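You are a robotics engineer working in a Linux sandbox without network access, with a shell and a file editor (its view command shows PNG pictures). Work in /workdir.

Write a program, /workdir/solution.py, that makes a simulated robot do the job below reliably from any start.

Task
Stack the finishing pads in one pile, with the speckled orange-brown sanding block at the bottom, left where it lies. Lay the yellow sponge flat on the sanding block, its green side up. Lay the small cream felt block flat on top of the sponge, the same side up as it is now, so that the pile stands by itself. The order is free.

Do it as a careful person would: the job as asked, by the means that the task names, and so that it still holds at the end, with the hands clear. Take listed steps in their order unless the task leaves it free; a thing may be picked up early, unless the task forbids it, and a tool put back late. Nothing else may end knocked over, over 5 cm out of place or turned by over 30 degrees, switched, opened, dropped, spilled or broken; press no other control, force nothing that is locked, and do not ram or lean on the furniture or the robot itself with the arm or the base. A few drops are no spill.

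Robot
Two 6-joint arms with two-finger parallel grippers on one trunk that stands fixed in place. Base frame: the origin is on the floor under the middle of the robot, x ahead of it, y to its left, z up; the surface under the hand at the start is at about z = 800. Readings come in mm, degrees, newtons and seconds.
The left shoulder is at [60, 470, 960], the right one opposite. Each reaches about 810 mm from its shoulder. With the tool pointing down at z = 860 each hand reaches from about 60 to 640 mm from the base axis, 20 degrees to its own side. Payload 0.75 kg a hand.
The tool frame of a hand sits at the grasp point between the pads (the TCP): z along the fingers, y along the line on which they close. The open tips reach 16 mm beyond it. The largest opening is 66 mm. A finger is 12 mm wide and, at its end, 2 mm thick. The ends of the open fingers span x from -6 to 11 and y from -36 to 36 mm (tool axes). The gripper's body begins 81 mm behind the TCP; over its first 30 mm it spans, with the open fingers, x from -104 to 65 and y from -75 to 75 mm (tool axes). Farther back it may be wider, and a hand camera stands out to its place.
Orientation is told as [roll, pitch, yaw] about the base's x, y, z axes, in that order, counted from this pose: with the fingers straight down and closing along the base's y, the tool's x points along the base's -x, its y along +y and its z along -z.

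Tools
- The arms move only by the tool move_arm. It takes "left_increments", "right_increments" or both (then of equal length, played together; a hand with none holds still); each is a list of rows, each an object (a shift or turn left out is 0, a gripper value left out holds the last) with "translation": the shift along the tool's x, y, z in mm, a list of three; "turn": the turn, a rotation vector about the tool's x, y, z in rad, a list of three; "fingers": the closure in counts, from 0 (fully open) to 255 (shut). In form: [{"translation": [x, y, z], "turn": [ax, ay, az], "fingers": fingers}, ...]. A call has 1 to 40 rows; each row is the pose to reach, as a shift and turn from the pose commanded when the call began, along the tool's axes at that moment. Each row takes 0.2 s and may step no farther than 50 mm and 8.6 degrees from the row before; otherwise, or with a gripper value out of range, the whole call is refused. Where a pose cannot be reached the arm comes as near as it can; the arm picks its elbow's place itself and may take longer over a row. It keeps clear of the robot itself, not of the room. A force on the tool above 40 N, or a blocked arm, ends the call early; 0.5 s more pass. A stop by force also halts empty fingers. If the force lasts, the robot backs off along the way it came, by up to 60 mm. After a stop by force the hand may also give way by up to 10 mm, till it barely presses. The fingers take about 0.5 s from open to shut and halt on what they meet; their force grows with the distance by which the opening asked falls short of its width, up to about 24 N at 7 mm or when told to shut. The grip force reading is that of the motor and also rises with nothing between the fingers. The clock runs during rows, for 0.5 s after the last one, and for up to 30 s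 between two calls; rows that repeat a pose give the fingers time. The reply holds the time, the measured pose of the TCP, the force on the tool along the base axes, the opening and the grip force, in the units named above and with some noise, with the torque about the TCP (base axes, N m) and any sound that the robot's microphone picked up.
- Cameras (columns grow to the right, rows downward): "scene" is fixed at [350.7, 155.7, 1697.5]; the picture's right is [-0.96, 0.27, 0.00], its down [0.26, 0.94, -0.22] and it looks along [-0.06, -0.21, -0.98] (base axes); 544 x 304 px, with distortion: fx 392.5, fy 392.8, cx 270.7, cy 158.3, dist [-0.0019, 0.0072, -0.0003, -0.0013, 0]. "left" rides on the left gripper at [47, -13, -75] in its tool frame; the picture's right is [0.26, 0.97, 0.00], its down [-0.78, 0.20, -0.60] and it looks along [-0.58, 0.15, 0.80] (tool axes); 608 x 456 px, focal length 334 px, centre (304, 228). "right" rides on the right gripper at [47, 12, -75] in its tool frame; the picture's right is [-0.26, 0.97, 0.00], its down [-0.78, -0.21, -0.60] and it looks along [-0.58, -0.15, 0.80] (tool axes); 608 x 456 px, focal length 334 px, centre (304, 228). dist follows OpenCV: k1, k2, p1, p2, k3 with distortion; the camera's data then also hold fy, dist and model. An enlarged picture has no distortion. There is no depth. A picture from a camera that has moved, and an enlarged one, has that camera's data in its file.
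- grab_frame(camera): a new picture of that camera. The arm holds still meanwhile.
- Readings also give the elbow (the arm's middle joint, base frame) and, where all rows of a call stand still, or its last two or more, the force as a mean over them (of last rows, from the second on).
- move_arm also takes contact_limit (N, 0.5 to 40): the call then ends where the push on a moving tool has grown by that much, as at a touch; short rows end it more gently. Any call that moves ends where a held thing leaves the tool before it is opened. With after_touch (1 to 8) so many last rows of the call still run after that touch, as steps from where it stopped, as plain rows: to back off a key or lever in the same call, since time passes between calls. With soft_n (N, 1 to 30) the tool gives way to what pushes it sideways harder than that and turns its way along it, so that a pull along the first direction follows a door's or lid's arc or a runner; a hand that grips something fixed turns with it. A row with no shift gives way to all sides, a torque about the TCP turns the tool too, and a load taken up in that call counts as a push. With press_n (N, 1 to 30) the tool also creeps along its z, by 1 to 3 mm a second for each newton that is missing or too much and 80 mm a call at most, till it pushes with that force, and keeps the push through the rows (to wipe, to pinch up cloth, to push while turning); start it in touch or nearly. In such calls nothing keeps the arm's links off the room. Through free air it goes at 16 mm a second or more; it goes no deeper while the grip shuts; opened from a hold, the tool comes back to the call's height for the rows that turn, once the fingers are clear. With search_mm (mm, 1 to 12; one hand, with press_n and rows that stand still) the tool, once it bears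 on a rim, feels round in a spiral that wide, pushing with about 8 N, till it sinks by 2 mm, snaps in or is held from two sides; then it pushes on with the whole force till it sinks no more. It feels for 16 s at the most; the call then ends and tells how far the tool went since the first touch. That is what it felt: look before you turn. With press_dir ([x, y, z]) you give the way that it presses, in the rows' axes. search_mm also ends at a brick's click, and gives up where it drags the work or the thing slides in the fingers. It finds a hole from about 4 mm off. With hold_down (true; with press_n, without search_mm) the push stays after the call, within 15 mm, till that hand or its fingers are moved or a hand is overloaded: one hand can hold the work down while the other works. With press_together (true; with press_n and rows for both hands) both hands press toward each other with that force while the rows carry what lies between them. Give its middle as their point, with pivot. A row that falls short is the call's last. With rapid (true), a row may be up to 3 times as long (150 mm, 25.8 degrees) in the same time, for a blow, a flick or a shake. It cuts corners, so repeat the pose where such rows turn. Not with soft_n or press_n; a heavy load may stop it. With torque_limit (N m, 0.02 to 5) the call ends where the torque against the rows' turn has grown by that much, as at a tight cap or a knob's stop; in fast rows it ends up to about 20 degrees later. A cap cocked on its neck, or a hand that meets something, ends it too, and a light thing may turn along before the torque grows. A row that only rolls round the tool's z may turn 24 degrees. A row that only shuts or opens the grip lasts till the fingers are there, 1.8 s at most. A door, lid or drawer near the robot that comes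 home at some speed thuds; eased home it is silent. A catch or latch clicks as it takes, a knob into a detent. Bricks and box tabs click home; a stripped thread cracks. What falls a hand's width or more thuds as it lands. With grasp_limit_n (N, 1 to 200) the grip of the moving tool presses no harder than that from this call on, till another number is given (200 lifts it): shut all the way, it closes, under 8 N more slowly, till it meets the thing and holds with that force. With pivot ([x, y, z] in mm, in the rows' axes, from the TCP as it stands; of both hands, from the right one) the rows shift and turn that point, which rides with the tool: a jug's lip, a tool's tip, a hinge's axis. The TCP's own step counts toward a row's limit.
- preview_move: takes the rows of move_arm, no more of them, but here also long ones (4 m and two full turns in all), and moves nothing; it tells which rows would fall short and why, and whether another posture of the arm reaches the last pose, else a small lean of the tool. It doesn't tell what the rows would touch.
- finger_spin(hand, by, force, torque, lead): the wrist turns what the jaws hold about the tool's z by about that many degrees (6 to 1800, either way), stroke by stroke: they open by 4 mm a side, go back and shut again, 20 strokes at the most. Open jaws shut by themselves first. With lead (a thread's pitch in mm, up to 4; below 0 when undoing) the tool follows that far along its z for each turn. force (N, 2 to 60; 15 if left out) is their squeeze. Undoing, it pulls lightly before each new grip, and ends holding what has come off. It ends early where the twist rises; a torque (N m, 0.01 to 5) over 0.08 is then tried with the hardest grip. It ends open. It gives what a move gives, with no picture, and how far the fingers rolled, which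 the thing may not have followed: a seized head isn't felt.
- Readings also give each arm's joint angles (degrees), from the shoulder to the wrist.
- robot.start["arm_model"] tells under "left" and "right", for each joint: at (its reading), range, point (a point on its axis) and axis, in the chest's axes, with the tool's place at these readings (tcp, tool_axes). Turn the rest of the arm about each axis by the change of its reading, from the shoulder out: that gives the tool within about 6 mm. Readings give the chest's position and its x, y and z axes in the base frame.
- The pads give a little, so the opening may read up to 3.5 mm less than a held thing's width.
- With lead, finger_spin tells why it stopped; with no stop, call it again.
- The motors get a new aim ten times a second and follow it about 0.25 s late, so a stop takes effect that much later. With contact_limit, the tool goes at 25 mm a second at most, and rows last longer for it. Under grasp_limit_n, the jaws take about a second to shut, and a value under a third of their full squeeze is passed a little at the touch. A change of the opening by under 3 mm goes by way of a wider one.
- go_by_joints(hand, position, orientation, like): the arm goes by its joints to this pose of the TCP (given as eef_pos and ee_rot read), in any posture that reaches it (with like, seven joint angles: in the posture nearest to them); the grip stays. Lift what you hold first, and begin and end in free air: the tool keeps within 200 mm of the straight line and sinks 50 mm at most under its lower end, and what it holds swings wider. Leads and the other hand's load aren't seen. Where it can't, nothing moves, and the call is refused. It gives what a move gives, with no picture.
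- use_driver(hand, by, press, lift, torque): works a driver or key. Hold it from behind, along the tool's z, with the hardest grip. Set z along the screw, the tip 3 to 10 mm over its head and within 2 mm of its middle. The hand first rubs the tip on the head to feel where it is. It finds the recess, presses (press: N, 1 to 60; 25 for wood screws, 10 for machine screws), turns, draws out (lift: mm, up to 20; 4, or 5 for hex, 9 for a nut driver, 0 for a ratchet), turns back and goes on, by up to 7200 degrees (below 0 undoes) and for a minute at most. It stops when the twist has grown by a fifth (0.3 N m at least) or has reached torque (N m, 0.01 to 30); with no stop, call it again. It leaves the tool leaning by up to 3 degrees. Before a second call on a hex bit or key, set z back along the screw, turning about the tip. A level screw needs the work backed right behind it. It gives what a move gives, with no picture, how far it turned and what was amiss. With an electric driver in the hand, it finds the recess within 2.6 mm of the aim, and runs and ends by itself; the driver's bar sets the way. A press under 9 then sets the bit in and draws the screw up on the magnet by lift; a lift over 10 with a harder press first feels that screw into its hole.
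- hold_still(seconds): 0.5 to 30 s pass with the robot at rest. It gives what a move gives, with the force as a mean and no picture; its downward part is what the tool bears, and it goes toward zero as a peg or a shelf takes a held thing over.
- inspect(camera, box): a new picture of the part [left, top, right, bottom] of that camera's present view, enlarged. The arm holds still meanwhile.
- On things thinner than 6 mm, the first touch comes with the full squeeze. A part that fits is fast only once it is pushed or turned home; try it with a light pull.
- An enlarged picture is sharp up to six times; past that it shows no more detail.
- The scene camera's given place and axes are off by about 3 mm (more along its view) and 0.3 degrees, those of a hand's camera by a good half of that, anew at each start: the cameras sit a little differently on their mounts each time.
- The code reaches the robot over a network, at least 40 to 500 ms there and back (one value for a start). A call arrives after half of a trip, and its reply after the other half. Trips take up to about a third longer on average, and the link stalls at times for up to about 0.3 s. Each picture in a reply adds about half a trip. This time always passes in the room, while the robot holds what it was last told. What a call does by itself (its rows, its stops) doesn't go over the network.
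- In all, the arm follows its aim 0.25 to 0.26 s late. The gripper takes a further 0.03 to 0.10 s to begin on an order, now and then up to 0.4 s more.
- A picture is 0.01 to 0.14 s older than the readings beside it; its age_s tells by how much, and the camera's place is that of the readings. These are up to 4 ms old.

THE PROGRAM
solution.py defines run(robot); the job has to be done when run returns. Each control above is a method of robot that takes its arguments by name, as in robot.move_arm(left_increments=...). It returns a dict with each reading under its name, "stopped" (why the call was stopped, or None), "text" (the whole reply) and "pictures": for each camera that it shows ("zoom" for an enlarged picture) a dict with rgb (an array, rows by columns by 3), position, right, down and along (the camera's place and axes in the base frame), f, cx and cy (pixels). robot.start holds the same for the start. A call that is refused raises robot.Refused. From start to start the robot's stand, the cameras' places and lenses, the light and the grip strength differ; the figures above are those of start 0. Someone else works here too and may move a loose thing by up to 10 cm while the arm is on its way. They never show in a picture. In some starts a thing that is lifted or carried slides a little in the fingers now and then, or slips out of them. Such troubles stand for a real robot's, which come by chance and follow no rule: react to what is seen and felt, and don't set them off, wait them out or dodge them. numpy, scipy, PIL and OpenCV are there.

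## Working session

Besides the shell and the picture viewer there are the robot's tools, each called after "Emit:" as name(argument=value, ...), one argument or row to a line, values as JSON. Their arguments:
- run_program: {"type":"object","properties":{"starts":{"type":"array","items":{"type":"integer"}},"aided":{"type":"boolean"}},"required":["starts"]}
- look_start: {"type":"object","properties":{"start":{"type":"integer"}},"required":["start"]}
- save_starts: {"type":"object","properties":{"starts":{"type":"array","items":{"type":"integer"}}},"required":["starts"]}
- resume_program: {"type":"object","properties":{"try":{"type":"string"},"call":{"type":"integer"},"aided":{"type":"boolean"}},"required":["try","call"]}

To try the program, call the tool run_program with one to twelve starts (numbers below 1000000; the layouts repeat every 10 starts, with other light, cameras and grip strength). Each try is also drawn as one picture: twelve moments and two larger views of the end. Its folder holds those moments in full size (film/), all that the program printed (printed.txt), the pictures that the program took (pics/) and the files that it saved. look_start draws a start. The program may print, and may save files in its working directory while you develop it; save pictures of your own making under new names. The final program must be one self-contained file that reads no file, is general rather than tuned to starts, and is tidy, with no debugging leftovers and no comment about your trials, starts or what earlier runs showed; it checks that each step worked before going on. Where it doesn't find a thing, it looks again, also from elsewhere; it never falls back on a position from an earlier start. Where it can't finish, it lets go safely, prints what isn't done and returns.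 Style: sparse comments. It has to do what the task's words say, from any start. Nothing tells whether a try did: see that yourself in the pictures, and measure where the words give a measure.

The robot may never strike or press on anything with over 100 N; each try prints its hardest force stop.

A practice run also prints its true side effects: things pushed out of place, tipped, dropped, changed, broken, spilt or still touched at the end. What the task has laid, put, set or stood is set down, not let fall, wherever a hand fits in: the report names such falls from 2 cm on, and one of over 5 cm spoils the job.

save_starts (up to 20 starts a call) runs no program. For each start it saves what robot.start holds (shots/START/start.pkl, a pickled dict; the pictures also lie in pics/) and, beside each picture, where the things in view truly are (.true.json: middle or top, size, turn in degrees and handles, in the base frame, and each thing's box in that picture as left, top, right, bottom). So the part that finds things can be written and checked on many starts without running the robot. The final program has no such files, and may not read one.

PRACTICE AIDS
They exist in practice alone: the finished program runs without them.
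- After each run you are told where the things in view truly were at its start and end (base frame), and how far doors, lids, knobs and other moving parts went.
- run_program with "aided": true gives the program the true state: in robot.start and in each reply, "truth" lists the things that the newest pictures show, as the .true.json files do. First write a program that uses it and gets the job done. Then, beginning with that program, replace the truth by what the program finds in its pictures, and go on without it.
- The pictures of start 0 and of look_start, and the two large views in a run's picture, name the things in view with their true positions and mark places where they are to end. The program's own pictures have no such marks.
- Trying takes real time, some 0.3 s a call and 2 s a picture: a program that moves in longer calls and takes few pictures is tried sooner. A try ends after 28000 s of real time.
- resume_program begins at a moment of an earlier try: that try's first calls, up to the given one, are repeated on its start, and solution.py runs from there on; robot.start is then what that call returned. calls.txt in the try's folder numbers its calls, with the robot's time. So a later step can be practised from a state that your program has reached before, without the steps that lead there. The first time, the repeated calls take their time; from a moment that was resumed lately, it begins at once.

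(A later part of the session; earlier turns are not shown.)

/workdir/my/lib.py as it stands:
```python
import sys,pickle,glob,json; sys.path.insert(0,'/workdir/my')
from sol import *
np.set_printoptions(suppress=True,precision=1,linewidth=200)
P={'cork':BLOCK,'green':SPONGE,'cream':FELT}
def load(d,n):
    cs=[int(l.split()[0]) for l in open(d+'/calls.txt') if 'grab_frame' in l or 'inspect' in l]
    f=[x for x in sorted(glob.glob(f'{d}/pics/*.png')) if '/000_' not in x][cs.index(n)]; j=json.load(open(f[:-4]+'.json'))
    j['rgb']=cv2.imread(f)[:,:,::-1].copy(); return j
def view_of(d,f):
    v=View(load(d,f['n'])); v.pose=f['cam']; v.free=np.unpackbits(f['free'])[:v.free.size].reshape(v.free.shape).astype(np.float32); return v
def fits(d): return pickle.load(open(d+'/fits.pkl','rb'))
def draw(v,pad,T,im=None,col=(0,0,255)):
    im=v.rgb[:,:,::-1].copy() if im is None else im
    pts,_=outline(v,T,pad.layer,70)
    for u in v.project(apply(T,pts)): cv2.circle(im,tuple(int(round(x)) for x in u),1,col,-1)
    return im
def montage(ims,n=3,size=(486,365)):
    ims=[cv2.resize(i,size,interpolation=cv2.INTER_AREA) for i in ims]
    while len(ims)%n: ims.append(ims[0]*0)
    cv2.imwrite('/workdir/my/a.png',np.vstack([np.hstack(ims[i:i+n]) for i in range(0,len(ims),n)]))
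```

Emit:
run_program(
  starts=[0,1,2,3,4,5,6,7,8,17],
  aided=true,
)

```text
start 0: the program ran to its end; ended at 141 s after 88 calls; force stops 0; side effects: none; picture: runs/017_start0/film.png
truly, at the start (base frame, mm): sponge middle [435.0, -180.0, 816.0]; sanding block middle [435.0, 0.0, 815.0], turned -90.0 degrees; hard felt polishing block middle [435.0, 180.0, 811.0], turned -90.0 degrees; left long clamp screw handle middle [651.0, 232.0, 852.0], turned to 0.0 degrees (shut -3888.0, open 216.0); right long clamp screw handle middle [656.0, -77.0, 852.0], turned to -0.0 degrees (shut -3024.0, open 1080.0); left long clamp clutch tab middle [689.0, 267.0, 853.0], turned to -0.0 degrees (shut 0.0, open 9.0); pine scrap middle [590.0, -280.0, 809.0], turned -20.0 degrees; battery pack middle [525.0, -406.0, 826.0], turned -90.0 degrees; left long clamp sliding jaw middle [704.0, 284.0, 853.0], slid to 876.5 (shut 68.0, open 1000.0)
truly, at the end (base frame, mm): sponge middle [427.0, -7.0, 846.0]; sanding block middle [435.0, 0.0, 815.0], turned -90.0 degrees; hard felt polishing block middle [427.0, -8.0, 873.0], turned -84.0 degrees; battery pack middle [525.0, -406.0, 826.0], turned -90.0 degrees; pine scrap middle [590.0, -280.0, 809.0], turned -20.0 degrees; driver trigger middle [624.0, -422.0, 826.0], slid to -0.0 (shut 0.0, open 8.0); cordless driver middle [618.0, -410.0, 826.0], turned -90.0 degrees; left long clamp screw handle middle [651.0, 232.0, 852.0], turned to 0.0 degrees (shut -3888.0, open 216.0); pine block with screws middle [555.0, -650.0, 819.0], turned -90.0 degrees; driver chuck middle [665.0, -491.0, 826.0], turned to 0.0 degrees (shut 0.0, open 360.0)
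truly, parts that move: left long clamp screw handle turns from -3888 (shut) to 216 (open) degrees: 0 at the start, 0 to 0 on the way, 0 at the end; right long clamp screw handle turns from -3024 (shut) to 1080 (open) degrees: -0 at the start, -0 to -0 on the way, -0 at the end; left long clamp clutch tab turns from 0 (shut) to 9 (open) degrees: -0 at the start, -0 to -0 on the way, -0 at the end; left long clamp sliding jaw slides from 68 (shut) to 1000 (open) mm: 876.5 at the start, 876.5 to 876.5 on the way, 876.5 at the end; driver trigger slides from 0 (shut) to 8 (open) mm: -0 at the start, -0 to -0 on the way, -0 at the end; driver chuck turns from 0 (shut) to 360 (open) degrees: 0 at the start, 0 to 0 on the way, 0 at the end; right long clamp clutch tab turns from 0 (shut) to 9 (open) degrees: -0 at the start, -0 to -0 on the way, -0 at the end; right long clamp sliding jaw slides from 68 (shut) to 1000 (open) mm: 871.4 at the start, 871.4 to 871.4 on the way, 871.4 at the end
fault drop sponge 0.86
Trying again: injected drop.
The pile stands.

start 1: the program ran to its end; ended at 405 s after 228 calls; force stops 0; side effects: sponge doesn't lie flat; picture: runs/017_start1/film.png
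truly, at the start (base frame, mm): sponge middle [485.0, -230.0, 816.0]; sanding block middle [485.0, -50.0, 815.0], turned -90.0 degrees; hard felt polishing block middle [485.0, 130.0, 811.0], turned -90.0 degrees; battery pack middle [575.0, -456.0, 826.0], turned -90.0 degrees; pine scrap middle [640.0, -330.0, 809.0], turned -20.0 degrees; left long clamp screw handle middle [701.0, 182.0, 852.0], turned to 0.0 degrees (shut -3888.0, open 216.0); right long clamp screw handle middle [706.0, -127.0, 852.0], turned to -0.0 degrees (shut -3024.0, open 1080.0); left long clamp clutch tab middle [739.0, 217.0, 853.0], turned to -0.0 degrees (shut 0.0, open 9.0)
truly, at the end (base frame, mm): sponge middle [484.0, -126.0, 836.0]; sanding block middle [485.0, -50.0, 815.0], turned -90.0 degrees; hard felt polishing block middle [485.0, 130.0, 811.0], turned -90.0 degrees
truly, parts that move: left long clamp screw handle turns from -3888 (shut) to 216 (open) degrees: 0 at the start, 0 to 0 on the way, 0 at the end; right long clamp screw handle turns from -3024 (shut) to 1080 (open) degrees: -0 at the start, -0 to -0 on the way, -0 at the end; left long clamp clutch tab turns from 0 (shut) to 9 (open) degrees: -0 at the start, -0 to -0 on the way, -0 at the end; driver trigger slides from 0 (shut) to 8 (open) mm: -0 at the start, -0 to -0 on the way, -0 at the end; right long clamp clutch tab turns from 0 (shut) to 9 (open) degrees: -0 at the start, -0 to -0 on the way, -0 at the end; right long clamp sliding jaw slides from 68 (shut) to 1000 (open) mm: 871.4 at the start, 871.4 to 871.4 on the way, 871.4 at the end; right long clamp swivel pad slides from -21 (shut) to 8 (open) mm: -0 at the start, -0 to -0 on the way, -0 at the end; left long clamp sliding jaw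 slides from 68 (shut) to 1000 (open) mm: 876.5 at the start, 876.5 to 876.5 on the way, 876.5 at the end
fault drop sponge 0.62
Trying again: injected drop.
Trying again: the sponge is not where it was.
Trying again: the sponge is not in sight.
Trying again: the sponge is not in sight.
Trying again: the sponge is not in sight.
Trying again: the sponge is not in sight.
Trying again: the sponge is not in sight.
Trying again: the sponge is not in sight.
Trying again: the sponge is not in sight.
Trying again: the sponge is not in sight.
Trying again: the sponge is not in sight.
Trying again: the sponge is not in sight.
Not done: the sponge is not known to lie on the sanding block.
Not done: the felt block is not known to lie on the sponge.

start 2: the program ran to its end; ended at 139 s after 88 calls; force stops 0; side effects: none; picture: runs/017_start2/film.png
truly, at the start (base frame, mm): sponge middle [435.0, -230.0, 816.0]; sanding block middle [435.0, -50.0, 815.0], turned -90.0 degrees; hard felt polishing block middle [435.0, 130.0, 811.0], turned -90.0 degrees; battery pack middle [525.0, -456.0, 826.0], turned -90.0 degrees; pine scrap middle [590.0, -330.0, 809.0], turned -20.0 degrees; cordless driver middle [618.0, -460.0, 826.0], turned -90.0 degrees; driver trigger middle [624.0, -472.0, 826.0], slid to -0.0 (shut 0.0, open 8.0); right long clamp screw handle middle [656.0, -127.0, 852.0], turned to -0.0 degrees (shut -3024.0, open 1080.0); right long clamp clutch tab middle [700.0, -177.0, 853.0], turned to -0.0 degrees (shut 0.0, open 9.0); right long clamp sliding jaw middle [715.0, -192.0, 853.0], slid to 871.4 (shut 68.0, open 1000.0); left long clamp screw handle middle [651.0, 182.0, 852.0], turned to 0.0 degrees (shut -3888.0, open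 216.0); near cross clamp sliding jaw middle [779.0, -228.0, 837.0], slid to 458.2 (shut 68.0, open 1000.0); left long clamp clutch tab middle [689.0, 217.0, 853.0], turned to -0.0 degrees (shut 0.0, open 9.0); near cross clamp clutch tab middle [795.0, -243.0, 837.0], turned to -0.0 degrees (shut 0.0, open 9.0); right long clamp swivel pad middle [762.0, -135.0, 852.0], slid to -0.0 (shut -21.0, open 8.0); left long clamp sliding jaw middle [704.0, 234.0, 853.0], slid to 876.5 (shut 68.0, open 1000.0)
truly, at the end (base frame, mm): sponge middle [436.0, -50.0, 846.0]; sanding block middle [435.0, -50.0, 815.0], turned -90.0 degrees; hard felt polishing block middle [437.0, -50.0, 873.0], turned -90.0 degrees; pine scrap middle [590.0, -330.0, 809.0], turned -20.0 degrees; left long clamp screw handle middle [651.0, 182.0, 852.0], turned to 0.0 degrees (shut -3888.0, open 216.0)
truly, parts that move: driver trigger slides from 0 (shut) to 8 (open) mm: -0 at the start, -0 to -0 on the way, -0 at the end; right long clamp screw handle turns from -3024 (shut) to 1080 (open) degrees: -0 at the start, -0 to -0 on the way, -0 at the end; right long clamp clutch tab turns from 0 (shut) to 9 (open) degrees: -0 at the start, -0 to -0 on the way, -0 at the end; right long clamp sliding jaw slides from 68 (shut) to 1000 (open) mm: 871.4 at the start, 871.4 to 871.4 on the way, 871.4 at the end; left long clamp screw handle turns from -3888 (shut) to 216 (open) degrees: 0 at the start, 0 to 0 on the way, 0 at the end; near cross clamp sliding jaw slides from 68 (shut) to 1000 (open) mm: 458.2 at the start, 458.2 to 458.2 on the way, 458.2 at the end; left long clamp clutch tab turns from 0 (shut) to 9 (open) degrees: -0 at the start, -0 to -0 on the way, -0 at the end; near cross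 clamp clutch tab turns from 0 (shut) to 9 (open) degrees: -0 at the start, -0 to -0 on the way, -0 at the end
fault drop felt block 0.5
Trying again: injected drop.
The pile stands.

start 3: the program ran to its end; ended at 189 s after 92 calls; force stops 0; side effects: none; picture: runs/017_start3/film.png
truly, at the start (base frame, mm): sponge middle [435.0, -180.0, 816.0]; sanding block middle [435.0, 0.0, 815.0], turned -90.0 degrees; hard felt polishing block middle [435.0, 180.0, 811.0], turned -90.0 degrees; left long clamp screw handle middle [651.0, 232.0, 852.0], turned to 0.0 degrees (shut -3888.0, open 216.0); pine scrap middle [590.0, -280.0, 809.0], turned -20.0 degrees; battery pack middle [525.0, -406.0, 826.0], turned -90.0 degrees; right long clamp screw handle middle [656.0, -77.0, 852.0], turned to -0.0 degrees (shut -3024.0, open 1080.0); left long clamp clutch tab middle [689.0, 267.0, 853.0], turned to -0.0 degrees (shut 0.0, open 9.0); right long clamp clutch tab middle [700.0, -127.0, 853.0], turned to -0.0 degrees (shut 0.0, open 9.0); left long clamp sliding jaw middle [704.0, 284.0, 853.0], slid to 876.5 (shut 68.0, open 1000.0); right long clamp sliding jaw middle [715.0, -142.0, 853.0], slid to 871.4 (shut 68.0, open 1000.0)
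truly, at the end (base frame, mm): sponge middle [436.0, -1.0, 846.0]; sanding block middle [435.0, 0.0, 815.0], turned -90.0 degrees; hard felt polishing block middle [434.0, 0.0, 873.0], turned -90.0 degrees; battery pack middle [525.0, -406.0, 826.0], turned -90.0 degrees; pine scrap middle [590.0, -280.0, 809.0], turned -20.0 degrees; driver trigger middle [624.0, -422.0, 826.0], slid to -0.0 (shut 0.0, open 8.0); cordless driver middle [618.0, -410.0, 826.0], turned -90.0 degrees; pine block with screws middle [555.0, -650.0, 819.0], turned -90.0 degrees; driver chuck middle [665.0, -491.0, 826.0], turned to 0.0 degrees (shut 0.0, open 360.0)
truly, parts that move: left long clamp screw handle turns from -3888 (shut) to 216 (open) degrees: 0 at the start, 0 to 0 on the way, 0 at the end; right long clamp screw handle turns from -3024 (shut) to 1080 (open) degrees: -0 at the start, -0 to -0 on the way, -0 at the end; left long clamp clutch tab turns from 0 (shut) to 9 (open) degrees: -0 at the start, -0 to -0 on the way, -0 at the end; right long clamp clutch tab turns from 0 (shut) to 9 (open) degrees: -0 at the start, -0 to -0 on the way, -0 at the end; left long clamp sliding jaw slides from 68 (shut) to 1000 (open) mm: 876.5 at the start, 876.5 to 876.5 on the way, 876.5 at the end; right long clamp sliding jaw slides from 68 (shut) to 1000 (open) mm: 871.4 at the start, 871.4 to 871.4 on the way, 871.4 at the end; driver trigger slides from 0 (shut) to 8 (open) mm: -0 at the start, -0 to -0 on the way, -0 at the end; driver chuck turns from 0 (shut) to 360 (open) degrees: 0 at the start, 0 to 0 on the way, 0 at the end
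fault move felt block (0, 95, 0)
Trying again: the felt block has been moved.
The pile stands.

start 4: the program ran to its end; ended at 220 s after 118 calls; force stops 0; side effects: none; picture: runs/017_start4/film.png
truly, at the start (base frame, mm): sponge middle [485.0, -230.0, 816.0]; sanding block middle [485.0, -50.0, 815.0], turned -90.0 degrees; hard felt polishing block middle [485.0, 130.0, 811.0], turned -90.0 degrees; battery pack middle [575.0, -456.0, 826.0], turned -90.0 degrees; pine scrap middle [640.0, -330.0, 809.0], turned -20.0 degrees; cordless driver middle [668.0, -460.0, 826.0], turned -90.0 degrees; driver trigger middle [675.0, -472.0, 826.0], slid to -0.0 (shut 0.0, open 8.0); left long clamp screw handle middle [701.0, 182.0, 852.0], turned to 0.0 degrees (shut -3888.0, open 216.0); right long clamp screw handle middle [706.0, -127.0, 852.0], turned to -0.0 degrees (shut -3024.0, open 1080.0); right long clamp clutch tab middle [750.0, -177.0, 853.0], turned to -0.0 degrees (shut 0.0, open 9.0); brass screw middle [605.0, -640.0, 850.0], turned to 0.0 degrees (shut -1800.0, open 2520.0); right long clamp sliding jaw middle [765.0, -191.0, 853.0], slid to 871.4 (shut 68.0, open 1000.0); driver chuck middle [715.0, -540.0, 826.0], turned to 0.0 degrees (shut 0.0, open 360.0); left long clamp clutch tab middle [739.0, 217.0, 853.0], turned to -0.0 degrees (shut 0.0, open 9.0)
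truly, at the end (base frame, mm): sponge middle [486.0, -50.0, 846.0]; sanding block middle [485.0, -50.0, 815.0], turned -90.0 degrees; hard felt polishing block middle [490.0, -49.0, 873.0], turned 106.0 degrees; pine scrap middle [640.0, -330.0, 809.0], turned -20.0 degrees
truly, parts that move: driver trigger slides from 0 (shut) to 8 (open) mm: -0 at the start, -0 to -0 on the way, -0 at the end; left long clamp screw handle turns from -3888 (shut) to 216 (open) degrees: 0 at the start, 0 to 0 on the way, 0 at the end; right long clamp screw handle turns from -3024 (shut) to 1080 (open) degrees: -0 at the start, -0 to -0 on the way, -0 at the end; right long clamp clutch tab turns from 0 (shut) to 9 (open) degrees: -0 at the start, -0 to -0 on the way, -0 at the end; brass screw turns from -1800 (shut) to 2520 (open) degrees: 0 at the start, 0 to 0 on the way, 0 at the end; right long clamp sliding jaw slides from 68 (shut) to 1000 (open) mm: 871.4 at the start, 871.4 to 871.4 on the way, 871.4 at the end; driver chuck turns from 0 (shut) to 360 (open) degrees: 0 at the start, 0 to 0 on the way, 0 at the end; left long clamp clutch tab turns from 0 (shut) to 9 (open) degrees: -0 at the start, -0 to -0 on the way, -0 at the end
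fault move felt block (-30, 40, 80)
Trying again: the felt block has been moved.
The pile stands.

start 5: the program ran to its end; ended at 284 s after 153 calls; force stops 0; side effects: none; picture: runs/017_start5/film.png
truly, at the start (base frame, mm): sponge middle [435.0, -230.0, 816.0]; sanding block middle [435.0, -50.0, 815.0], turned -90.0 degrees; hard felt polishing block middle [435.0, 130.0, 811.0], turned -90.0 degrees; battery pack middle [525.0, -456.0, 826.0], turned -90.0 degrees; pine scrap middle [590.0, -330.0, 809.0], turned -20.0 degrees; left long clamp screw handle middle [651.0, 182.0, 852.0], turned to 0.0 degrees (shut -3888.0, open 216.0); right long clamp screw handle middle [656.0, -127.0, 852.0], turned to -0.0 degrees (shut -3024.0, open 1080.0); cordless driver middle [618.0, -460.0, 826.0], turned -90.0 degrees; driver trigger middle [625.0, -472.0, 826.0], slid to -0.0 (shut 0.0, open 8.0); right long clamp clutch tab middle [700.0, -177.0, 853.0], turned to -0.0 degrees (shut 0.0, open 9.0); left long clamp clutch tab middle [689.0, 217.0, 853.0], turned to -0.0 degrees (shut 0.0, open 9.0); right long clamp sliding jaw middle [715.0, -191.0, 853.0], slid to 871.4 (shut 68.0, open 1000.0); left long clamp sliding jaw middle [704.0, 234.0, 853.0], slid to 876.5 (shut 68.0, open 1000.0); left long clamp swivel pad middle [758.0, 176.0, 852.0], slid to 0.0 (shut -27.0, open 2.0); driver chuck middle [665.0, -540.0, 826.0], turned to 0.0 degrees (shut 0.0, open 360.0)
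truly, at the end (base frame, mm): sponge middle [474.0, -275.0, 816.0]; sanding block middle [435.0, -50.0, 815.0], turned -90.0 degrees; hard felt polishing block middle [435.0, 130.0, 811.0], turned -90.0 degrees; left long clamp screw handle middle [651.0, 182.0, 852.0], turned to 0.0 degrees (shut -3888.0, open 216.0)
truly, parts that move: left long clamp screw handle turns from -3888 (shut) to 216 (open) degrees: 0 at the start, 0 to 0 on the way, 0 at the end; right long clamp screw handle turns from -3024 (shut) to 1080 (open) degrees: -0 at the start, -0 to -0 on the way, -0 at the end; driver trigger slides from 0 (shut) to 8 (open) mm: -0 at the start, -0 to -0 on the way, -0 at the end; right long clamp clutch tab turns from 0 (shut) to 9 (open) degrees: -0 at the start, -0 to -0 on the way, -0 at the end; left long clamp clutch tab turns from 0 (shut) to 9 (open) degrees: -0 at the start, -0 to -0 on the way, -0 at the end; right long clamp sliding jaw slides from 68 (shut) to 1000 (open) mm: 871.4 at the start, 871.4 to 871.4 on the way, 871.4 at the end; left long clamp sliding jaw slides from 68 (shut) to 1000 (open) mm: 876.5 at the start, 876.5 to 876.5 on the way, 876.5 at the end; left long clamp swivel pad slides from -27 (shut) to 2 (open) mm: 0 at the start, 0 to 0 on the way, 0 at the end
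fault move sponge (40, -60, 40)
Trying again: the sanding block is not where it was.
Trying again: the sanding block does not lie flat.
Trying again: the sanding block has been moved.
Trying again: the sanding block is not where it was.
Trying again: the sanding block is not where it was.
Trying again: the sanding block is not where it was.
Trying again: the sanding block is not where it was.
Trying again: the sanding block is not where it was.
Trying again: the sanding block is not where it was.
Trying again: the sanding block is not where it was.
Trying again: the sanding block is not where it was.
Trying again: the sanding block is not where it was.
Not done: the sponge is not known to lie on the sanding block.
Not done: the felt block is not known to lie on the sponge.

start 6: the program ran to its end; ended at 119 s after 63 calls; force stops 0; side effects: none; picture: runs/017_start6/film.png
truly, at the start (base frame, mm): sponge middle [435.0, -180.0, 816.0]; sanding block middle [435.0, 0.0, 815.0], turned -90.0 degrees; hard felt polishing block middle [435.0, 180.0, 811.0], turned -90.0 degrees; battery pack middle [525.0, -406.0, 826.0], turned -90.0 degrees; pine scrap middle [590.0, -280.0, 809.0], turned -20.0 degrees; left long clamp screw handle middle [651.0, 232.0, 852.0], turned to 0.0 degrees (shut -3888.0, open 216.0); right long clamp screw handle middle [656.0, -77.0, 852.0], turned to -0.0 degrees (shut -3024.0, open 1080.0); cordless driver middle [618.0, -410.0, 826.0], turned -90.0 degrees; driver trigger middle [624.0, -422.0, 826.0], slid to -0.0 (shut 0.0, open 8.0); right long clamp clutch tab middle [700.0, -127.0, 853.0], turned to -0.0 degrees (shut 0.0, open 9.0); right long clamp sliding jaw middle [715.0, -142.0, 853.0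], slid to 871.4 (shut 68.0, open 1000.0); left long clamp clutch tab middle [689.0, 267.0, 853.0], turned to -0.0 degrees (shut 0.0, open 9.0); left long clamp sliding jaw middle [704.0, 284.0, 853.0], slid to 876.5 (shut 68.0, open 1000.0)
truly, at the end (base frame, mm): sponge middle [436.0, 1.0, 846.0]; sanding block middle [435.0, 0.0, 815.0], turned -90.0 degrees; hard felt polishing block middle [434.0, 2.0, 873.0], turned -91.0 degrees; battery pack middle [525.0, -406.0, 826.0], turned -90.0 degrees; pine scrap middle [590.0, -280.0, 809.0], turned -20.0 degrees; driver trigger middle [624.0, -422.0, 826.0], slid to -0.0 (shut 0.0, open 8.0); cordless driver middle [618.0, -410.0, 826.0], turned -90.0 degrees; pine block with screws middle [555.0, -650.0, 819.0], turned -90.0 degrees; driver chuck middle [665.0, -491.0, 826.0], turned to 0.0 degrees (shut 0.0, open 360.0)
truly, parts that move: left long clamp screw handle turns from -3888 (shut) to 216 (open) degrees: 0 at the start, 0 to 0 on the way, 0 at the end; right long clamp screw handle turns from -3024 (shut) to 1080 (open) degrees: -0 at the start, -0 to -0 on the way, -0 at the end; driver trigger slides from 0 (shut) to 8 (open) mm: -0 at the start, -0 to -0 on the way, -0 at the end; right long clamp clutch tab turns from 0 (shut) to 9 (open) degrees: -0 at the start, -0 to -0 on the way, -0 at the end; right long clamp sliding jaw slides from 68 (shut) to 1000 (open) mm: 871.4 at the start, 871.4 to 871.4 on the way, 871.4 at the end; left long clamp clutch tab turns from 0 (shut) to 9 (open) degrees: -0 at the start, -0 to -0 on the way, -0 at the end; left long clamp sliding jaw slides from 68 (shut) to 1000 (open) mm: 876.5 at the start, 876.5 to 876.5 on the way, 876.5 at the end; driver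 chuck turns from 0 (shut) to 360 (open) degrees: 0 at the start, 0 to 0 on the way, 0 at the end
fault map sanding block (50, -45, 0)
Trying again: the sanding block has been moved.
The pile stands.

start 7: the program ran to its end; ended at 144 s after 88 calls; force stops 0; side effects: felt pad tipped; picture: runs/017_start7/film.png
truly, at the start (base frame, mm): sponge middle [485.0, -230.0, 816.0]; sanding block middle [485.0, -50.0, 815.0], turned -90.0 degrees; hard felt polishing block middle [485.0, 130.0, 811.0], turned -90.0 degrees; pine scrap middle [640.0, -330.0, 809.0], turned -20.0 degrees; battery pack middle [575.0, -456.0, 826.0], turned -90.0 degrees; left long clamp screw handle middle [701.0, 182.0, 852.0], turned to 0.0 degrees (shut -3888.0, open 216.0); right long clamp screw handle middle [706.0, -127.0, 852.0], turned to -0.0 degrees (shut -3024.0, open 1080.0); right long clamp clutch tab middle [750.0, -177.0, 853.0], turned to -0.0 degrees (shut 0.0, open 9.0)
truly, at the end (base frame, mm): sponge middle [485.0, -50.0, 846.0]; sanding block middle [485.0, -50.0, 815.0], turned -90.0 degrees; hard felt polishing block middle [484.0, -50.0, 873.0], turned 90.0 degrees
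truly, parts that move: left long clamp screw handle turns from -3888 (shut) to 216 (open) degrees: 0 at the start, 0 to 0 on the way, 0 at the end; right long clamp screw handle turns from -3024 (shut) to 1080 (open) degrees: -0 at the start, -0 to -0 on the way, -0 at the end; right long clamp clutch tab turns from 0 (shut) to 9 (open) degrees: -0 at the start, -0 to -0 on the way, -0 at the end; driver trigger slides from 0 (shut) to 8 (open) mm: -0 at the start, -0 to -0 on the way, -0 at the end; right long clamp sliding jaw slides from 68 (shut) to 1000 (open) mm: 871.4 at the start, 871.4 to 871.4 on the way, 871.4 at the end; right long clamp swivel pad slides from -21 (shut) to 8 (open) mm: -0 at the start, -0 to -0 on the way, -0 at the end; left long clamp clutch tab turns from 0 (shut) to 9 (open) degrees: -0 at the start, -0 to -0 on the way, -0 at the end; left long clamp sliding jaw slides from 68 (shut) to 1000 (open) mm: 876.5 at the start, 876.5 to 876.5 on the way, 876.5 at the end
fault drop felt block 0.72
Trying again: injected drop.
The pile stands.

start 8: the program ran to its end; ended at 141 s after 86 calls; force stops 0; side effects: none; picture: runs/017_start8/film.png
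truly, at the start (base frame, mm): sponge middle [435.0, -230.0, 816.0]; sanding block middle [435.0, -50.0, 815.0], turned -90.0 degrees; hard felt polishing block middle [435.0, 130.0, 811.0], turned -90.0 degrees; pine scrap middle [590.0, -330.0, 809.0], turned -20.0 degrees; battery pack middle [525.0, -456.0, 826.0], turned -90.0 degrees; right long clamp screw handle middle [656.0, -127.0, 852.0], turned to -0.0 degrees (shut -3024.0, open 1080.0); left long clamp screw handle middle [651.0, 182.0, 852.0], turned to 0.0 degrees (shut -3888.0, open 216.0); right long clamp clutch tab middle [700.0, -177.0, 853.0], turned to -0.0 degrees (shut 0.0, open 9.0); cordless driver middle [618.0, -460.0, 826.0], turned -90.0 degrees; right long clamp sliding jaw middle [715.0, -191.0, 853.0], slid to 871.4 (shut 68.0, open 1000.0); left long clamp clutch tab middle [689.0, 217.0, 853.0], turned to -0.0 degrees (shut 0.0, open 9.0); left long clamp sliding jaw middle [704.0, 234.0, 853.0], slid to 876.5 (shut 68.0, open 1000.0); right long clamp swivel pad middle [762.0, -135.0, 852.0], slid to -0.0 (shut -21.0, open 8.0); near cross clamp sliding jaw middle [779.0, -228.0, 837.0], slid to 458.2 (shut 68.0, open 1000.0); near cross clamp clutch tab middle [795.0, -243.0, 837.0], turned to -0.0 degrees (shut 0.0, open 9.0); left long clamp swivel pad middle [758.0, 176.0, 852.0], slid to 0.0 (shut -27.0, open 2.0)
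truly, at the end (base frame, mm): sponge middle [436.0, -50.0, 846.0]; sanding block middle [435.0, -50.0, 815.0], turned -90.0 degrees; hard felt polishing block middle [434.0, -50.0, 873.0], turned -90.0 degrees; battery pack middle [525.0, -456.0, 826.0], turned -90.0 degrees; pine scrap middle [590.0, -330.0, 809.0], turned -20.0 degrees; cordless driver middle [618.0, -460.0, 826.0], turned -90.0 degrees; left long clamp screw handle middle [651.0, 182.0, 852.0], turned to 0.0 degrees (shut -3888.0, open 216.0)
truly, parts that move: right long clamp screw handle turns from -3024 (shut) to 1080 (open) degrees: -0 at the start, -0 to -0 on the way, -0 at the end; left long clamp screw handle turns from -3888 (shut) to 216 (open) degrees: 0 at the start, 0 to 0 on the way, 0 at the end; right long clamp clutch tab turns from 0 (shut) to 9 (open) degrees: -0 at the start, -0 to -0 on the way, -0 at the end; right long clamp sliding jaw slides from 68 (shut) to 1000 (open) mm: 871.4 at the start, 871.4 to 871.4 on the way, 871.4 at the end; left long clamp clutch tab turns from 0 (shut) to 9 (open) degrees: -0 at the start, -0 to -0 on the way, -0 at the end; left long clamp sliding jaw slides from 68 (shut) to 1000 (open) mm: 876.5 at the start, 876.5 to 876.5 on the way, 876.5 at the end; right long clamp swivel pad slides from -21 (shut) to 8 (open) mm: -0 at the start, -0 to -0 on the way, -0 at the end; near cross clamp sliding jaw slides from 68 (shut) to 1000 (open) mm: 458.2 at the start, 458.2 to 458.2 on the way, 458.2 at the end
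fault aim felt block 0
Trying again: the sponge has been moved.
The pile stands.

start 17: the program ran to its end; ended at 157 s after 84 calls; force stops 0; side effects: none; picture: runs/017_start17/film.png
truly, at the start (base frame, mm): sponge middle [485.0, -230.0, 816.0]; sanding block middle [485.0, -50.0, 815.0], turned -90.0 degrees; hard felt polishing block middle [485.0, 130.0, 811.0], turned -90.0 degrees; battery pack middle [575.0, -456.0, 826.0], turned -90.0 degrees; pine scrap middle [640.0, -330.0, 809.0], turned -20.0 degrees; right long clamp screw handle middle [706.0, -127.0, 852.0], turned to -0.0 degrees (shut -3024.0, open 1080.0); cordless driver middle [668.0, -460.0, 826.0], turned -90.0 degrees; driver trigger middle [674.0, -472.0, 826.0], slid to -0.0 (shut 0.0, open 8.0); right long clamp clutch tab middle [750.0, -177.0, 853.0], turned to -0.0 degrees (shut 0.0, open 9.0); right long clamp sliding jaw middle [765.0, -192.0, 853.0], slid to 871.4 (shut 68.0, open 1000.0)
truly, at the end (base frame, mm): sponge middle [490.0, -54.0, 846.0]; sanding block middle [485.0, -50.0, 815.0], turned -90.0 degrees; hard felt polishing block middle [490.0, -48.0, 873.0], turned -73.0 degrees
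truly, parts that move: right long clamp screw handle turns from -3024 (shut) to 1080 (open) degrees: -0 at the start, -0 to -0 on the way, -0 at the end; driver trigger slides from 0 (shut) to 8 (open) mm: -0 at the start, -0 to -0 on the way, -0 at the end; right long clamp clutch tab turns from 0 (shut) to 9 (open) degrees: -0 at the start, -0 to -0 on the way, -0 at the end; right long clamp sliding jaw slides from 68 (shut) to 1000 (open) mm: 871.4 at the start, 871.4 to 871.4 on the way, 871.4 at the end; left long clamp screw handle turns from -3888 (shut) to 216 (open) degrees: 0 at the start, 0 to 0 on the way, 0 at the end; right long clamp swivel pad slides from -21 (shut) to 8 (open) mm: -0 at the start, -0 to -0 on the way, -0 at the end; left long clamp clutch tab turns from 0 (shut) to 9 (open) degrees: -0 at the start, -0 to -0 on the way, -0 at the end; left long clamp sliding jaw slides from 68 (shut) to 1000 (open) mm: 876.5 at the start, 876.5 to 876.5 on the way, 876.5 at the end
fault hit felt block 0
Trying again: the sponge is not in the fingers.
The pile stands.
```

```bash
cd /workdir && cut -c1-190 runs/017_start5/out.txt | head -120; cat my/t11.py
```

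```text
  3   9.6 search   cream m1.00 s1.00 c1.00 at [433. 137. 811.] d [ 0.1  1.5 -0. ] [-0.   0.   0.1] err [-2.  7. -0.]
  3   9.6 search   cream m0.73 s0.68 c0.97 at [ 594. -498.  811.] d [-2.2 19.   0. ] [-0.   0.   0.1] err [ 159. -628.    0.]
  3   9.6 search   cream m0.82 s1.00 c0.93 at [ 634. -178.  811.] d [-1.5 -6.6 -0. ] [ 0.   0.  -7.1] err [ 199. -308.   -0.]
  3   9.6 search   green m1.00 s1.00 c1.00 at [ 432. -224.  816.] d [-0.2 -1.  -0. ] [-0.  -0.  -0.1] err [-3.  6. -0.]
  3   9.6 search   cork  m1.00 s1.00 c1.00 at [432. -42. 815.] d [-0.5 -1.4  0. ] [ 0.  -0.   0.4] err [-3.  8.  0.]
  3   9.6 plan right 28 50 [ 472. -284.  816.] yaw -50 stretch 449
  5  21.7 find_near green m1.00 s1.00 c1.00 at [ 424. -237.  814.] d [13.4 -8.3 -2.5] [-5.8  0.4 -0.1] err [-11.  -7.  -2.]
  5  21.7    twist [5.2 0.4 2.7] shift [ 1.5 -0.  -0.6] 0.98
  7  23.2 find_near green m1.00 s1.00 c1.00 at [ 435. -236.  816.] d [-1.5 -0.8  2.1] [-0.1  0.9 -0.1] err [-0. -6. -0.]
  7  23.2    twist [5.2 1.2 2.7] shift [ 1.5 -0.  -0.6] 0.98
  8  26.0    miss right approach [ 0.9 -1.1  2.5] [-0.2 -0.2  0.3] stretch 478
  9  26.0 approach green m1.00 s0.76 c1.00 at [ 434. -236.  815.] d [-1.7 -0.5 -0.9] [ 0.1 -0.3 -0.6] err [-1. -6. -1.]
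 11  28.1 approach green m1.00 s0.54 c1.00 at [ 434. -236.  816.] d [ 0.5 -0.4  1.5] [ 0.1  0.2 -0.1] err [-1. -6.  0.]
 14  33.1       truth sponge [434.0, -228.0, 836.0]   [825, 847, 847, 825]
 15  33.1 in_hand  green m0.98 s0.41 c1.00 at [ 434. -234.  835.] d [ 0.2  0.3 -1.7] [-0.  -1.   0.1] err [-1. -6. -1.]
 16  36.4       truth sponge [473.0, -276.0, 865.0]   [879, 874, 877, 855]
 17  38.6       truth sponge [472.0, -272.0, 831.0]   [845, 841, 843, 821]
 17  38.6    miss right lower [-0.9  2.1  0.9] [0.2 0.1 0.1] stretch 462
 18  38.6 in_hand  green m1.00 s0.41 c1.00 at [ 471. -281.  828.] d [ 0.1 -0.1 -0.2] [ 0.1 -0.1  0.6] err [-1. -9. -3.]
 19  40.6       truth sponge [474.0, -274.0, 823.0]   [837, 833, 835, 813]
 20  41.9       truth sponge [474.0, -275.0, 816.0]   [829, 829, 829, 829]
 22  45.9 INJECT moved
 25  58.4 plan right 28 50 [432. -42. 846.] yaw 90 stretch 541
 26  61.3    miss right travel [-140.1 -301.5   70.2] [-5.9  0.5 72.6] stretch 319
 27  61.3 find_near cork  m0.00 s0.00 c0.00 at [432. -42. 815.] d [0. 0. 0.] [0. 0. 0.] err [-3.  8.  0.]
 27  61.3 find_near cork  m0.00 s0.00 c0.00 at [432. -42. 823.] d [-0.  0.  0.] [0. 0. 0.] err [-3.  8.  8.]
 27  61.3 find_near cork  m0.00 s0.00 c0.00 at [432. -42. 823.] d [-0.  0.  0.] [-0.  0.  0.] err [-3.  8.  8.]
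 27  61.3 find_near cork  m0.00 s0.00 c0.00 at [432. -42. 823.] d [ 0. -0.  0.] [-0. -0. -0.] err [-3.  8.  8.]
 27  61.3 find_near cork  m0.00 s0.00 c0.00 at [432. -42. 823.] d [0. 0. 0.] [ 0.  0. -0.] err [-3.  8.  8.]
 28  68.0    miss right travel [-135.7 -296.4   67.5] [-5.7  0.9 70.2] stretch 345
 29  68.0 find_near cork  m0.00 s0.00 c0.00 at [432. -42. 815.] d [0. 0. 0.] [0. 0. 0.] err [-3.  8.  0.]
 29  68.0 find_near cork  m0.00 s0.00 c0.00 at [432. -42. 823.] d [-0.  0.  0.] [0. 0. 0.] err [-3.  8.  8.]
 29  68.0 find_near cork  m0.00 s0.00 c0.00 at [432. -42. 823.] d [-0.  0.  0.] [-0.  0.  0.] err [-3.  8.  8.]
 29  68.0 find_near cork  m0.00 s0.00 c0.00 at [432. -42. 823.] d [ 0. -0.  0.] [-0. -0. -0.] err [-3.  8.  8.]
 29  68.0 find_near cork  m0.00 s0.00 c0.00 at [432. -42. 823.] d [0. 0. 0.] [ 0.  0. -0.] err [-3.  8.  8.]
 29  68.0 SAY Trying again: the sanding block is not where it was.
 30  74.9    miss right travel [-189.5 -244.8  120.5] [ -8.1   4.8 100.5] stretch 398
 31  74.9 search   cream m1.00 s1.00 c1.00 at [433. 137. 811.] d [ 0.1  1.5 -0. ] [-0.   0.   0.1] err [-2.  7. -0.]
 31  74.9 search   cream m0.80 s1.00 c0.92 at [ 634. -178.  811.] d [-1.5 -6.5 -0. ] [ 0.   0.  -7.3] err [ 199. -308.   -0.]
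 31  74.9 search   green m1.00 s1.00 c1.00 at [ 472. -269.  816.] d [ 0.7  0.6 -0. ] [-0.  -0.   0.7] err [-2.  6. -0.]
 31  74.9 search   cork  m1.00 s1.00 c1.00 at [432. -42. 815.] d [-0.6 -1.5  0. ] [ 0.  -0.   0.4] err [-3.  8.  0.]
 31  74.9 plan right 28 50 [432. -42. 846.] yaw 90 stretch 541
 33  82.5    miss right travel [-391.  -689.8  195.7] [-22.   10.1 143.2] stretch 466
 34  82.5 find_near cork  m0.00 s0.14 c0.00 at [432. -42. 815.] d [0. 0. 0.] [ 0.  0. -0.] err [-3.  8.  0.]
 34  82.5 find_near cork  m0.00 s0.01 c0.00 at [432. -42. 823.] d [0. 0. 0.] [ 0.  0. -0.] err [-3.  8.  8.]
 34  82.5 find_near cork  m0.00 s0.11 c0.00 at [432. -42. 823.] d [-0.  0.  0.] [-0. -0. -0.] err [-3.  8.  8.]
 34  82.5 find_near cork  m0.00 s0.14 c0.00 at [432. -42. 823.] d [0. 0. 0.] [-0. -0. -0.] err [-3.  8.  8.]
 34  82.5 find_near cork  m0.00 s0.04 c0.00 at [432. -42. 823.] d [0. 0. 0.] [ 0.  0. -0.] err [-3.  8.  8.]
 34  82.5 search   cork  m0.85 s0.43 c0.99 at [689. 204. 826.] d [ 8.1  1.7 10.9] [-4.8  5.3 -5.5] err [254. 254.  11.]
 34  82.5 search   cork  m0.99 s0.54 c0.89 at [ 663. -114.  824.] d [ -2.  -12.3   9.2] [14.4  5.1  3. ] err [228. -64.   9.]
 34  82.5 search   cork  m0.93 s0.40 c1.00 at [698. 227. 818.] d [-0.2  8.4  2.9] [-2.5  3.7  6.9] err [263. 277.   3.]
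 36  89.1    miss right travel [-290.5 -627.6  214.3] [-20.1  50.  161.3] stretch 528
 37  89.1 find_near cork  m0.30 s0.82 c0.43 at [ 662. -119.  818.] d [-2.9  1.5 -7.2] [-4.7 12.4  1.6] err [227. -69.   3.]
 37  89.1 find_near cork  m0.35 s0.83 c0.47 at [ 662. -118.  820.] d [  2.5   1.5 -12.8] [-4.1 -3.3  0.2] err [227. -68.   5.]
 37  89.1 find_near cork  m0.38 s1.00 c0.29 at [ 703. -121.  830.] d [-25.4 -27.7  12.2] [ 5.3 18.1  5.4] err [268. -71.  15.]
 37  89.1 find_near cork  m0.23 s0.77 c0.26 at [ 662. -114.  827.] d [ 0.4 -1.  -5. ] [-1.8 14.3 -5.5] err [227. -64.  12.]
 37  89.1 find_near cork  m0.28 s0.96 c0.35 at [ 679. -130.  824.] d [-22.2  -0.8 -10. ] [ 0.9  8.7 -3.7] err [244. -80.   9.]
 37  89.1 search   cork  m0.80 s1.00 c0.66 at [ 746. -140.  823.] d [ 9.2 -2.4 -1.6] [-7.5 23.4 -1.4] err [311. -90.   8.]
 37  89.1 search   cork  m0.83 s0.46 c0.29 at [ 607. -126.  838.] d [13.   5.6 14. ] [-1.7  4.9 -2. ] err [172. -76.  23.]
 37  89.1 search   cork  m0.60 s1.00 c0.37 at [ 751. -180.  839.] d [ -6.4 -11.8  14.8] [12.  10.1  4.2] err [ 316. -130.   24.]
 37  89.1 SAY Trying again: the sanding block does not lie flat.
 39  94.9    miss right travel [-186.6 -389.4  143.1] [-21.2  34.9 148.9] stretch 479
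 40  94.9 search   cream m1.00 s1.00 c1.00 at [433. 137. 811.] d [ 0.1  1.5 -0. ] [-0.   0.   0.1] err [-2.  7. -0.]
 40  94.9 search   cream m0.73 s0.79 c1.00 at [ 593. -501.  811.] d [-1.  18.6  0. ] [-0.   0.  -1.8] err [ 158. -631.    0.]
 40  94.9 search   cream m0.81 s1.00 c0.92 at [ 634. -178.  811.] d [-1.5 -6.5 -0. ] [ 0.   0.  -7.2] err [ 199. -308.   -0.]
 40  94.9 search   green m1.00 s1.00 c1.00 at [ 472. -269.  816.] d [ 0.7  0.7 -0. ] [-0.  -0.   0.6] err [-2.  6. -0.]
 40  94.9 search   cork  m1.00 s1.00 c1.00 at [433. -42. 815.] d [-0.6 -1.5  0. ] [ 0.  -0.   0.4] err [-2.  8.  0.]
 40  94.9 plan right 28 50 [433. -42. 846.] yaw 90 stretch 541
 42 102.4    miss right travel [-423.8 -779.7  215.4] [-47.5  49.4 165.2] stretch 510
 43 102.4 find_near cork  m1.00 s1.00 c1.00 at [488. -38. 875.] d [  3.3 -55.2  60.2] [-10.5  -0.8   1.2] err [53. 12. 60.]
 43 102.4    twist [-5.1  2.8  1.3] shift [ 1.5 -0.  -0.6] 0.98
 43 102.4 SAY Trying again: the sanding block has been moved.
 45 109.0    miss right travel [-106.3 -336.2  148.1] [-48.   -3.2 137.3] stretch 433
 46 109.0 search   cream m1.00 s1.00 c1.00 at [433. 137. 811.] d [ 0.1  1.5 -0. ] [-0.   0.   0.1] err [-2.  7. -0.]
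 46 109.0 search   cream m0.74 s0.79 c1.00 at [ 593. -501.  811.] d [-1.  18.7  0. ] [-0.   0.  -1.8] err [ 158. -631.    0.]
 46 109.0 search   cream m0.81 s1.00 c0.92 at [ 634. -178.  811.] d [-1.5 -6.6 -0. ] [ 0.   0.  -7.2] err [ 199. -308.   -0.]
 46 109.0 search   green m1.00 s1.00 c1.00 at [ 472. -269.  816.] d [ 0.6  0.7 -0. ] [-0.  -0.   0.6] err [-2.  6. -0.]
 46 109.0 search   cork  m1.00 s1.00 c1.00 at [432. -42. 815.] d [-0.5 -1.5  0. ] [ 0.  -0.   0.3] err [-3.  8.  0.]
 46 109.0 plan right 28 50 [428. -43. 846.] yaw 92 stretch 567
 48 120.7    miss right travel [ -90.6 -646.9  185.3] [-65.2  -9.7 108.5] stretch 422
 49 120.7 find_near cork  m0.00 s0.00 c0.00 at [428. -43. 815.] d [0. 0. 0.] [ 0. -0.  0.] err [-7.  7.  0.]
 49 120.7 find_near cork  m0.00 s0.00 c0.00 at [428. -43. 823.] d [-0.  0.  0.] [ 0.  0. -0.] err [-7.  7.  8.]
 49 120.7 find_near cork  m0.00 s0.00 c0.00 at [428. -43. 823.] d [0. 0. 0.] [ 0.  0. -0.] err [-7.  7.  8.]
 49 120.7 find_near cork  m0.00 s0.00 c0.00 at [428. -43. 823.] d [-0.  0.  0.] [0. 0. 0.] err [-7.  7.  8.]
 49 120.7 find_near cork  m0.00 s0.00 c0.00 at [428. -43. 823.] d [-0.  0.  0.] [ 0. -0.  0.] err [-7.  7.  8.]
 51 127.0    miss right travel [-654.  -691.3  433.6] [ 120.5   -0.4 -115.5] stretch 605
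 52 127.0 find_near cork  m0.00 s0.00 c0.00 at [428. -43. 815.] d [0. 0. 0.] [ 0. -0.  0.] err [-7.  7.  0.]
 52 127.0 find_near cork  m0.00 s0.00 c0.00 at [428. -43. 823.] d [-0.  0.  0.] [ 0.  0. -0.] err [-7.  7.  8.]
 52 127.0 find_near cork  m0.00 s0.00 c0.00 at [428. -43. 823.] d [0. 0. 0.] [ 0.  0. -0.] err [-7.  7.  8.]
 52 127.0 find_near cork  m0.00 s0.00 c0.00 at [428. -43. 823.] d [-0.  0.  0.] [0. 0. 0.] err [-7.  7.  8.]
 52 127.0 find_near cork  m0.00 s0.00 c0.00 at [428. -43. 823.] d [-0.  0.  0.] [ 0. -0.  0.] err [-7.  7.  8.]
 52 127.0 SAY Trying again: the sanding block is not where it was.
 59 141.1    miss right travel [-476.1 -341.7  613.8] [ 111.3 -112.3    2.7] stretch 547
 60 141.1 search   cream m1.00 s1.00 c1.00 at [433. 137. 811.] d [ 0.1  1.5 -0. ] [-0.   0.   0.1] err [-2.  7. -0.]
 60 141.1 search   cream m0.74 s0.79 c1.00 at [ 593. -501.  811.] d [-0.9 18.7  0. ] [-0.   0.  -1.7] err [ 158. -631.    0.]
 60 141.1 search   cream m0.82 s1.00 c0.92 at [ 634. -178.  811.] d [-1.5 -6.6 -0. ] [ 0.   0.  -7.3] err [ 199. -308.   -0.]
 60 141.1 search   green m1.00 s1.00 c1.00 at [ 472. -269.  816.] d [ 0.7  0.7 -0. ] [-0.  -0.   0.7] err [-2.  6. -0.]
 60 141.1 search   cork  m1.00 s1.00 c1.00 at [432. -42. 815.] d [-0.7 -1.3  0. ] [ 0.  -0.   0.5] err [-3.  8.  0.]
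 60 141.1 plan right 28 50 [432. -42. 846.] yaw 91 stretch 570
 63 147.5    miss right travel [-643.1 -670.8  666.9] [ 111.1 -109.4   12.5] stretch 536
 64 147.5 find_near cork  m0.00 s0.00 c0.00 at [432. -42. 815.] d [0. 0. 0.] [0. 0. 0.] err [-3.  8.  0.]
 64 147.5 find_near cork  m0.00 s0.00 c0.00 at [432. -42. 823.] d [0. 0. 0.] [ 0.  0. -0.] err [-3.  8.  8.]
 64 147.5 find_near cork  m0.00 s0.00 c0.00 at [432. -42. 823.] d [0. 0. 0.] [-0. -0. -0.] err [-3.  8.  8.]
 64 147.5 find_near cork  m0.00 s0.00 c0.00 at [432. -42. 823.] d [0. 0. 0.] [-0. -0.  0.] err [-3.  8.  8.]
 64 147.5 find_near cork  m0.00 s0.00 c0.00 at [432. -42. 823.] d [0. 0. 0.] [0. 0. 0.] err [-3.  8.  8.]
 67 152.1    miss right travel [-613.4 -696.3  597. ] [ 115.6 -106.3   -4.1] stretch 513
 68 152.1 find_near cork  m0.00 s0.00 c0.00 at [432. -42. 815.] d [0. 0. 0.] [0. 0. 0.] err [-3.  8.  0.]
 68 152.1 find_near cork  m0.00 s0.00 c0.00 at [432. -42. 823.] d [0. 0. 0.] [ 0.  0. -0.] err [-3.  8.  8.]
 68 152.1 find_near cork  m0.00 s0.00 c0.00 at [432. -42. 823.] d [0. 0. 0.] [-0. -0. -0.] err [-3.  8.  8.]
 68 152.1 find_near cork  m0.00 s0.00 c0.00 at [432. -42. 823.] d [0. 0. 0.] [-0. -0.  0.] err [-3.  8.  8.]
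 68 152.1 find_near cork  m0.00 s0.00 c0.00 at [432. -42. 823.] d [0. 0. 0.] [0. 0. 0.] err [-3.  8.  8.]
 68 152.1 SAY Trying again: the sanding block is not where it was.
 70 157.4    miss right travel [-357.  -370.2  518.2] [ 116.5 -109.6  -43.1] stretch 480
 71 157.4 search   cream m1.00 s1.00 c1.00 at [433. 137. 811.] d [ 0.1  1.5 -0. ] [-0.   0.   0.1] err [-2.  7. -0.]
 71 157.4 search   cream m0.74 s0.79 c1.00 at [ 593. -501.  811.] d [-1.  18.8  0. ] [-0.   0.  -1.7] err [ 158. -631.    0.]
 71 157.4 search   cream m0.83 s1.00 c0.92 at [ 634. -178.  811.] d [-1.5 -6.5 -0. ] [ 0.   0.  -7.2] err [ 199. -308.   -0.]
 71 157.4 search   green m1.00 s1.00 c1.00 at [ 472. -269.  816.] d [ 0.7  0.7 -0. ] [-0.  -0.   0.6] err [-2.  6. -0.]
 71 157.4 search   cork  m1.00 s1.00 c1.00 at [432. -42. 815.] d [-0.5 -1.4  0. ] [ 0.  -0.   0.5] err [-3.  8.  0.]
 71 157.4 plan right 28 50 [432. -42. 846.] yaw 90 stretch 570
 74 165.2    miss right travel [-645.1 -627.2  705.7] [ 118.6 -107.9   18.1] stretch 556
from lib import *
ims=[]
for a in sys.argv[1:]:
    d,n=a.split(':'); n=int(n); d='runs/'+d; im=None
    for f in fits(d):
        if f['n']==n:
            v=view_of(d,f); im=draw(v,P[f['pad']],f['pose'],im,{'cork':(255,0,0),'green':(0,255,255),'cream':(0,0,255)}[f['pad']])
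    if im is None: im=load(d,n)['rgb'][:,:,::-1].copy()
    cv2.putText(im,a,(5,20),0,.6,(0,255,255),2); ims.append(im)
montage(ims)
```

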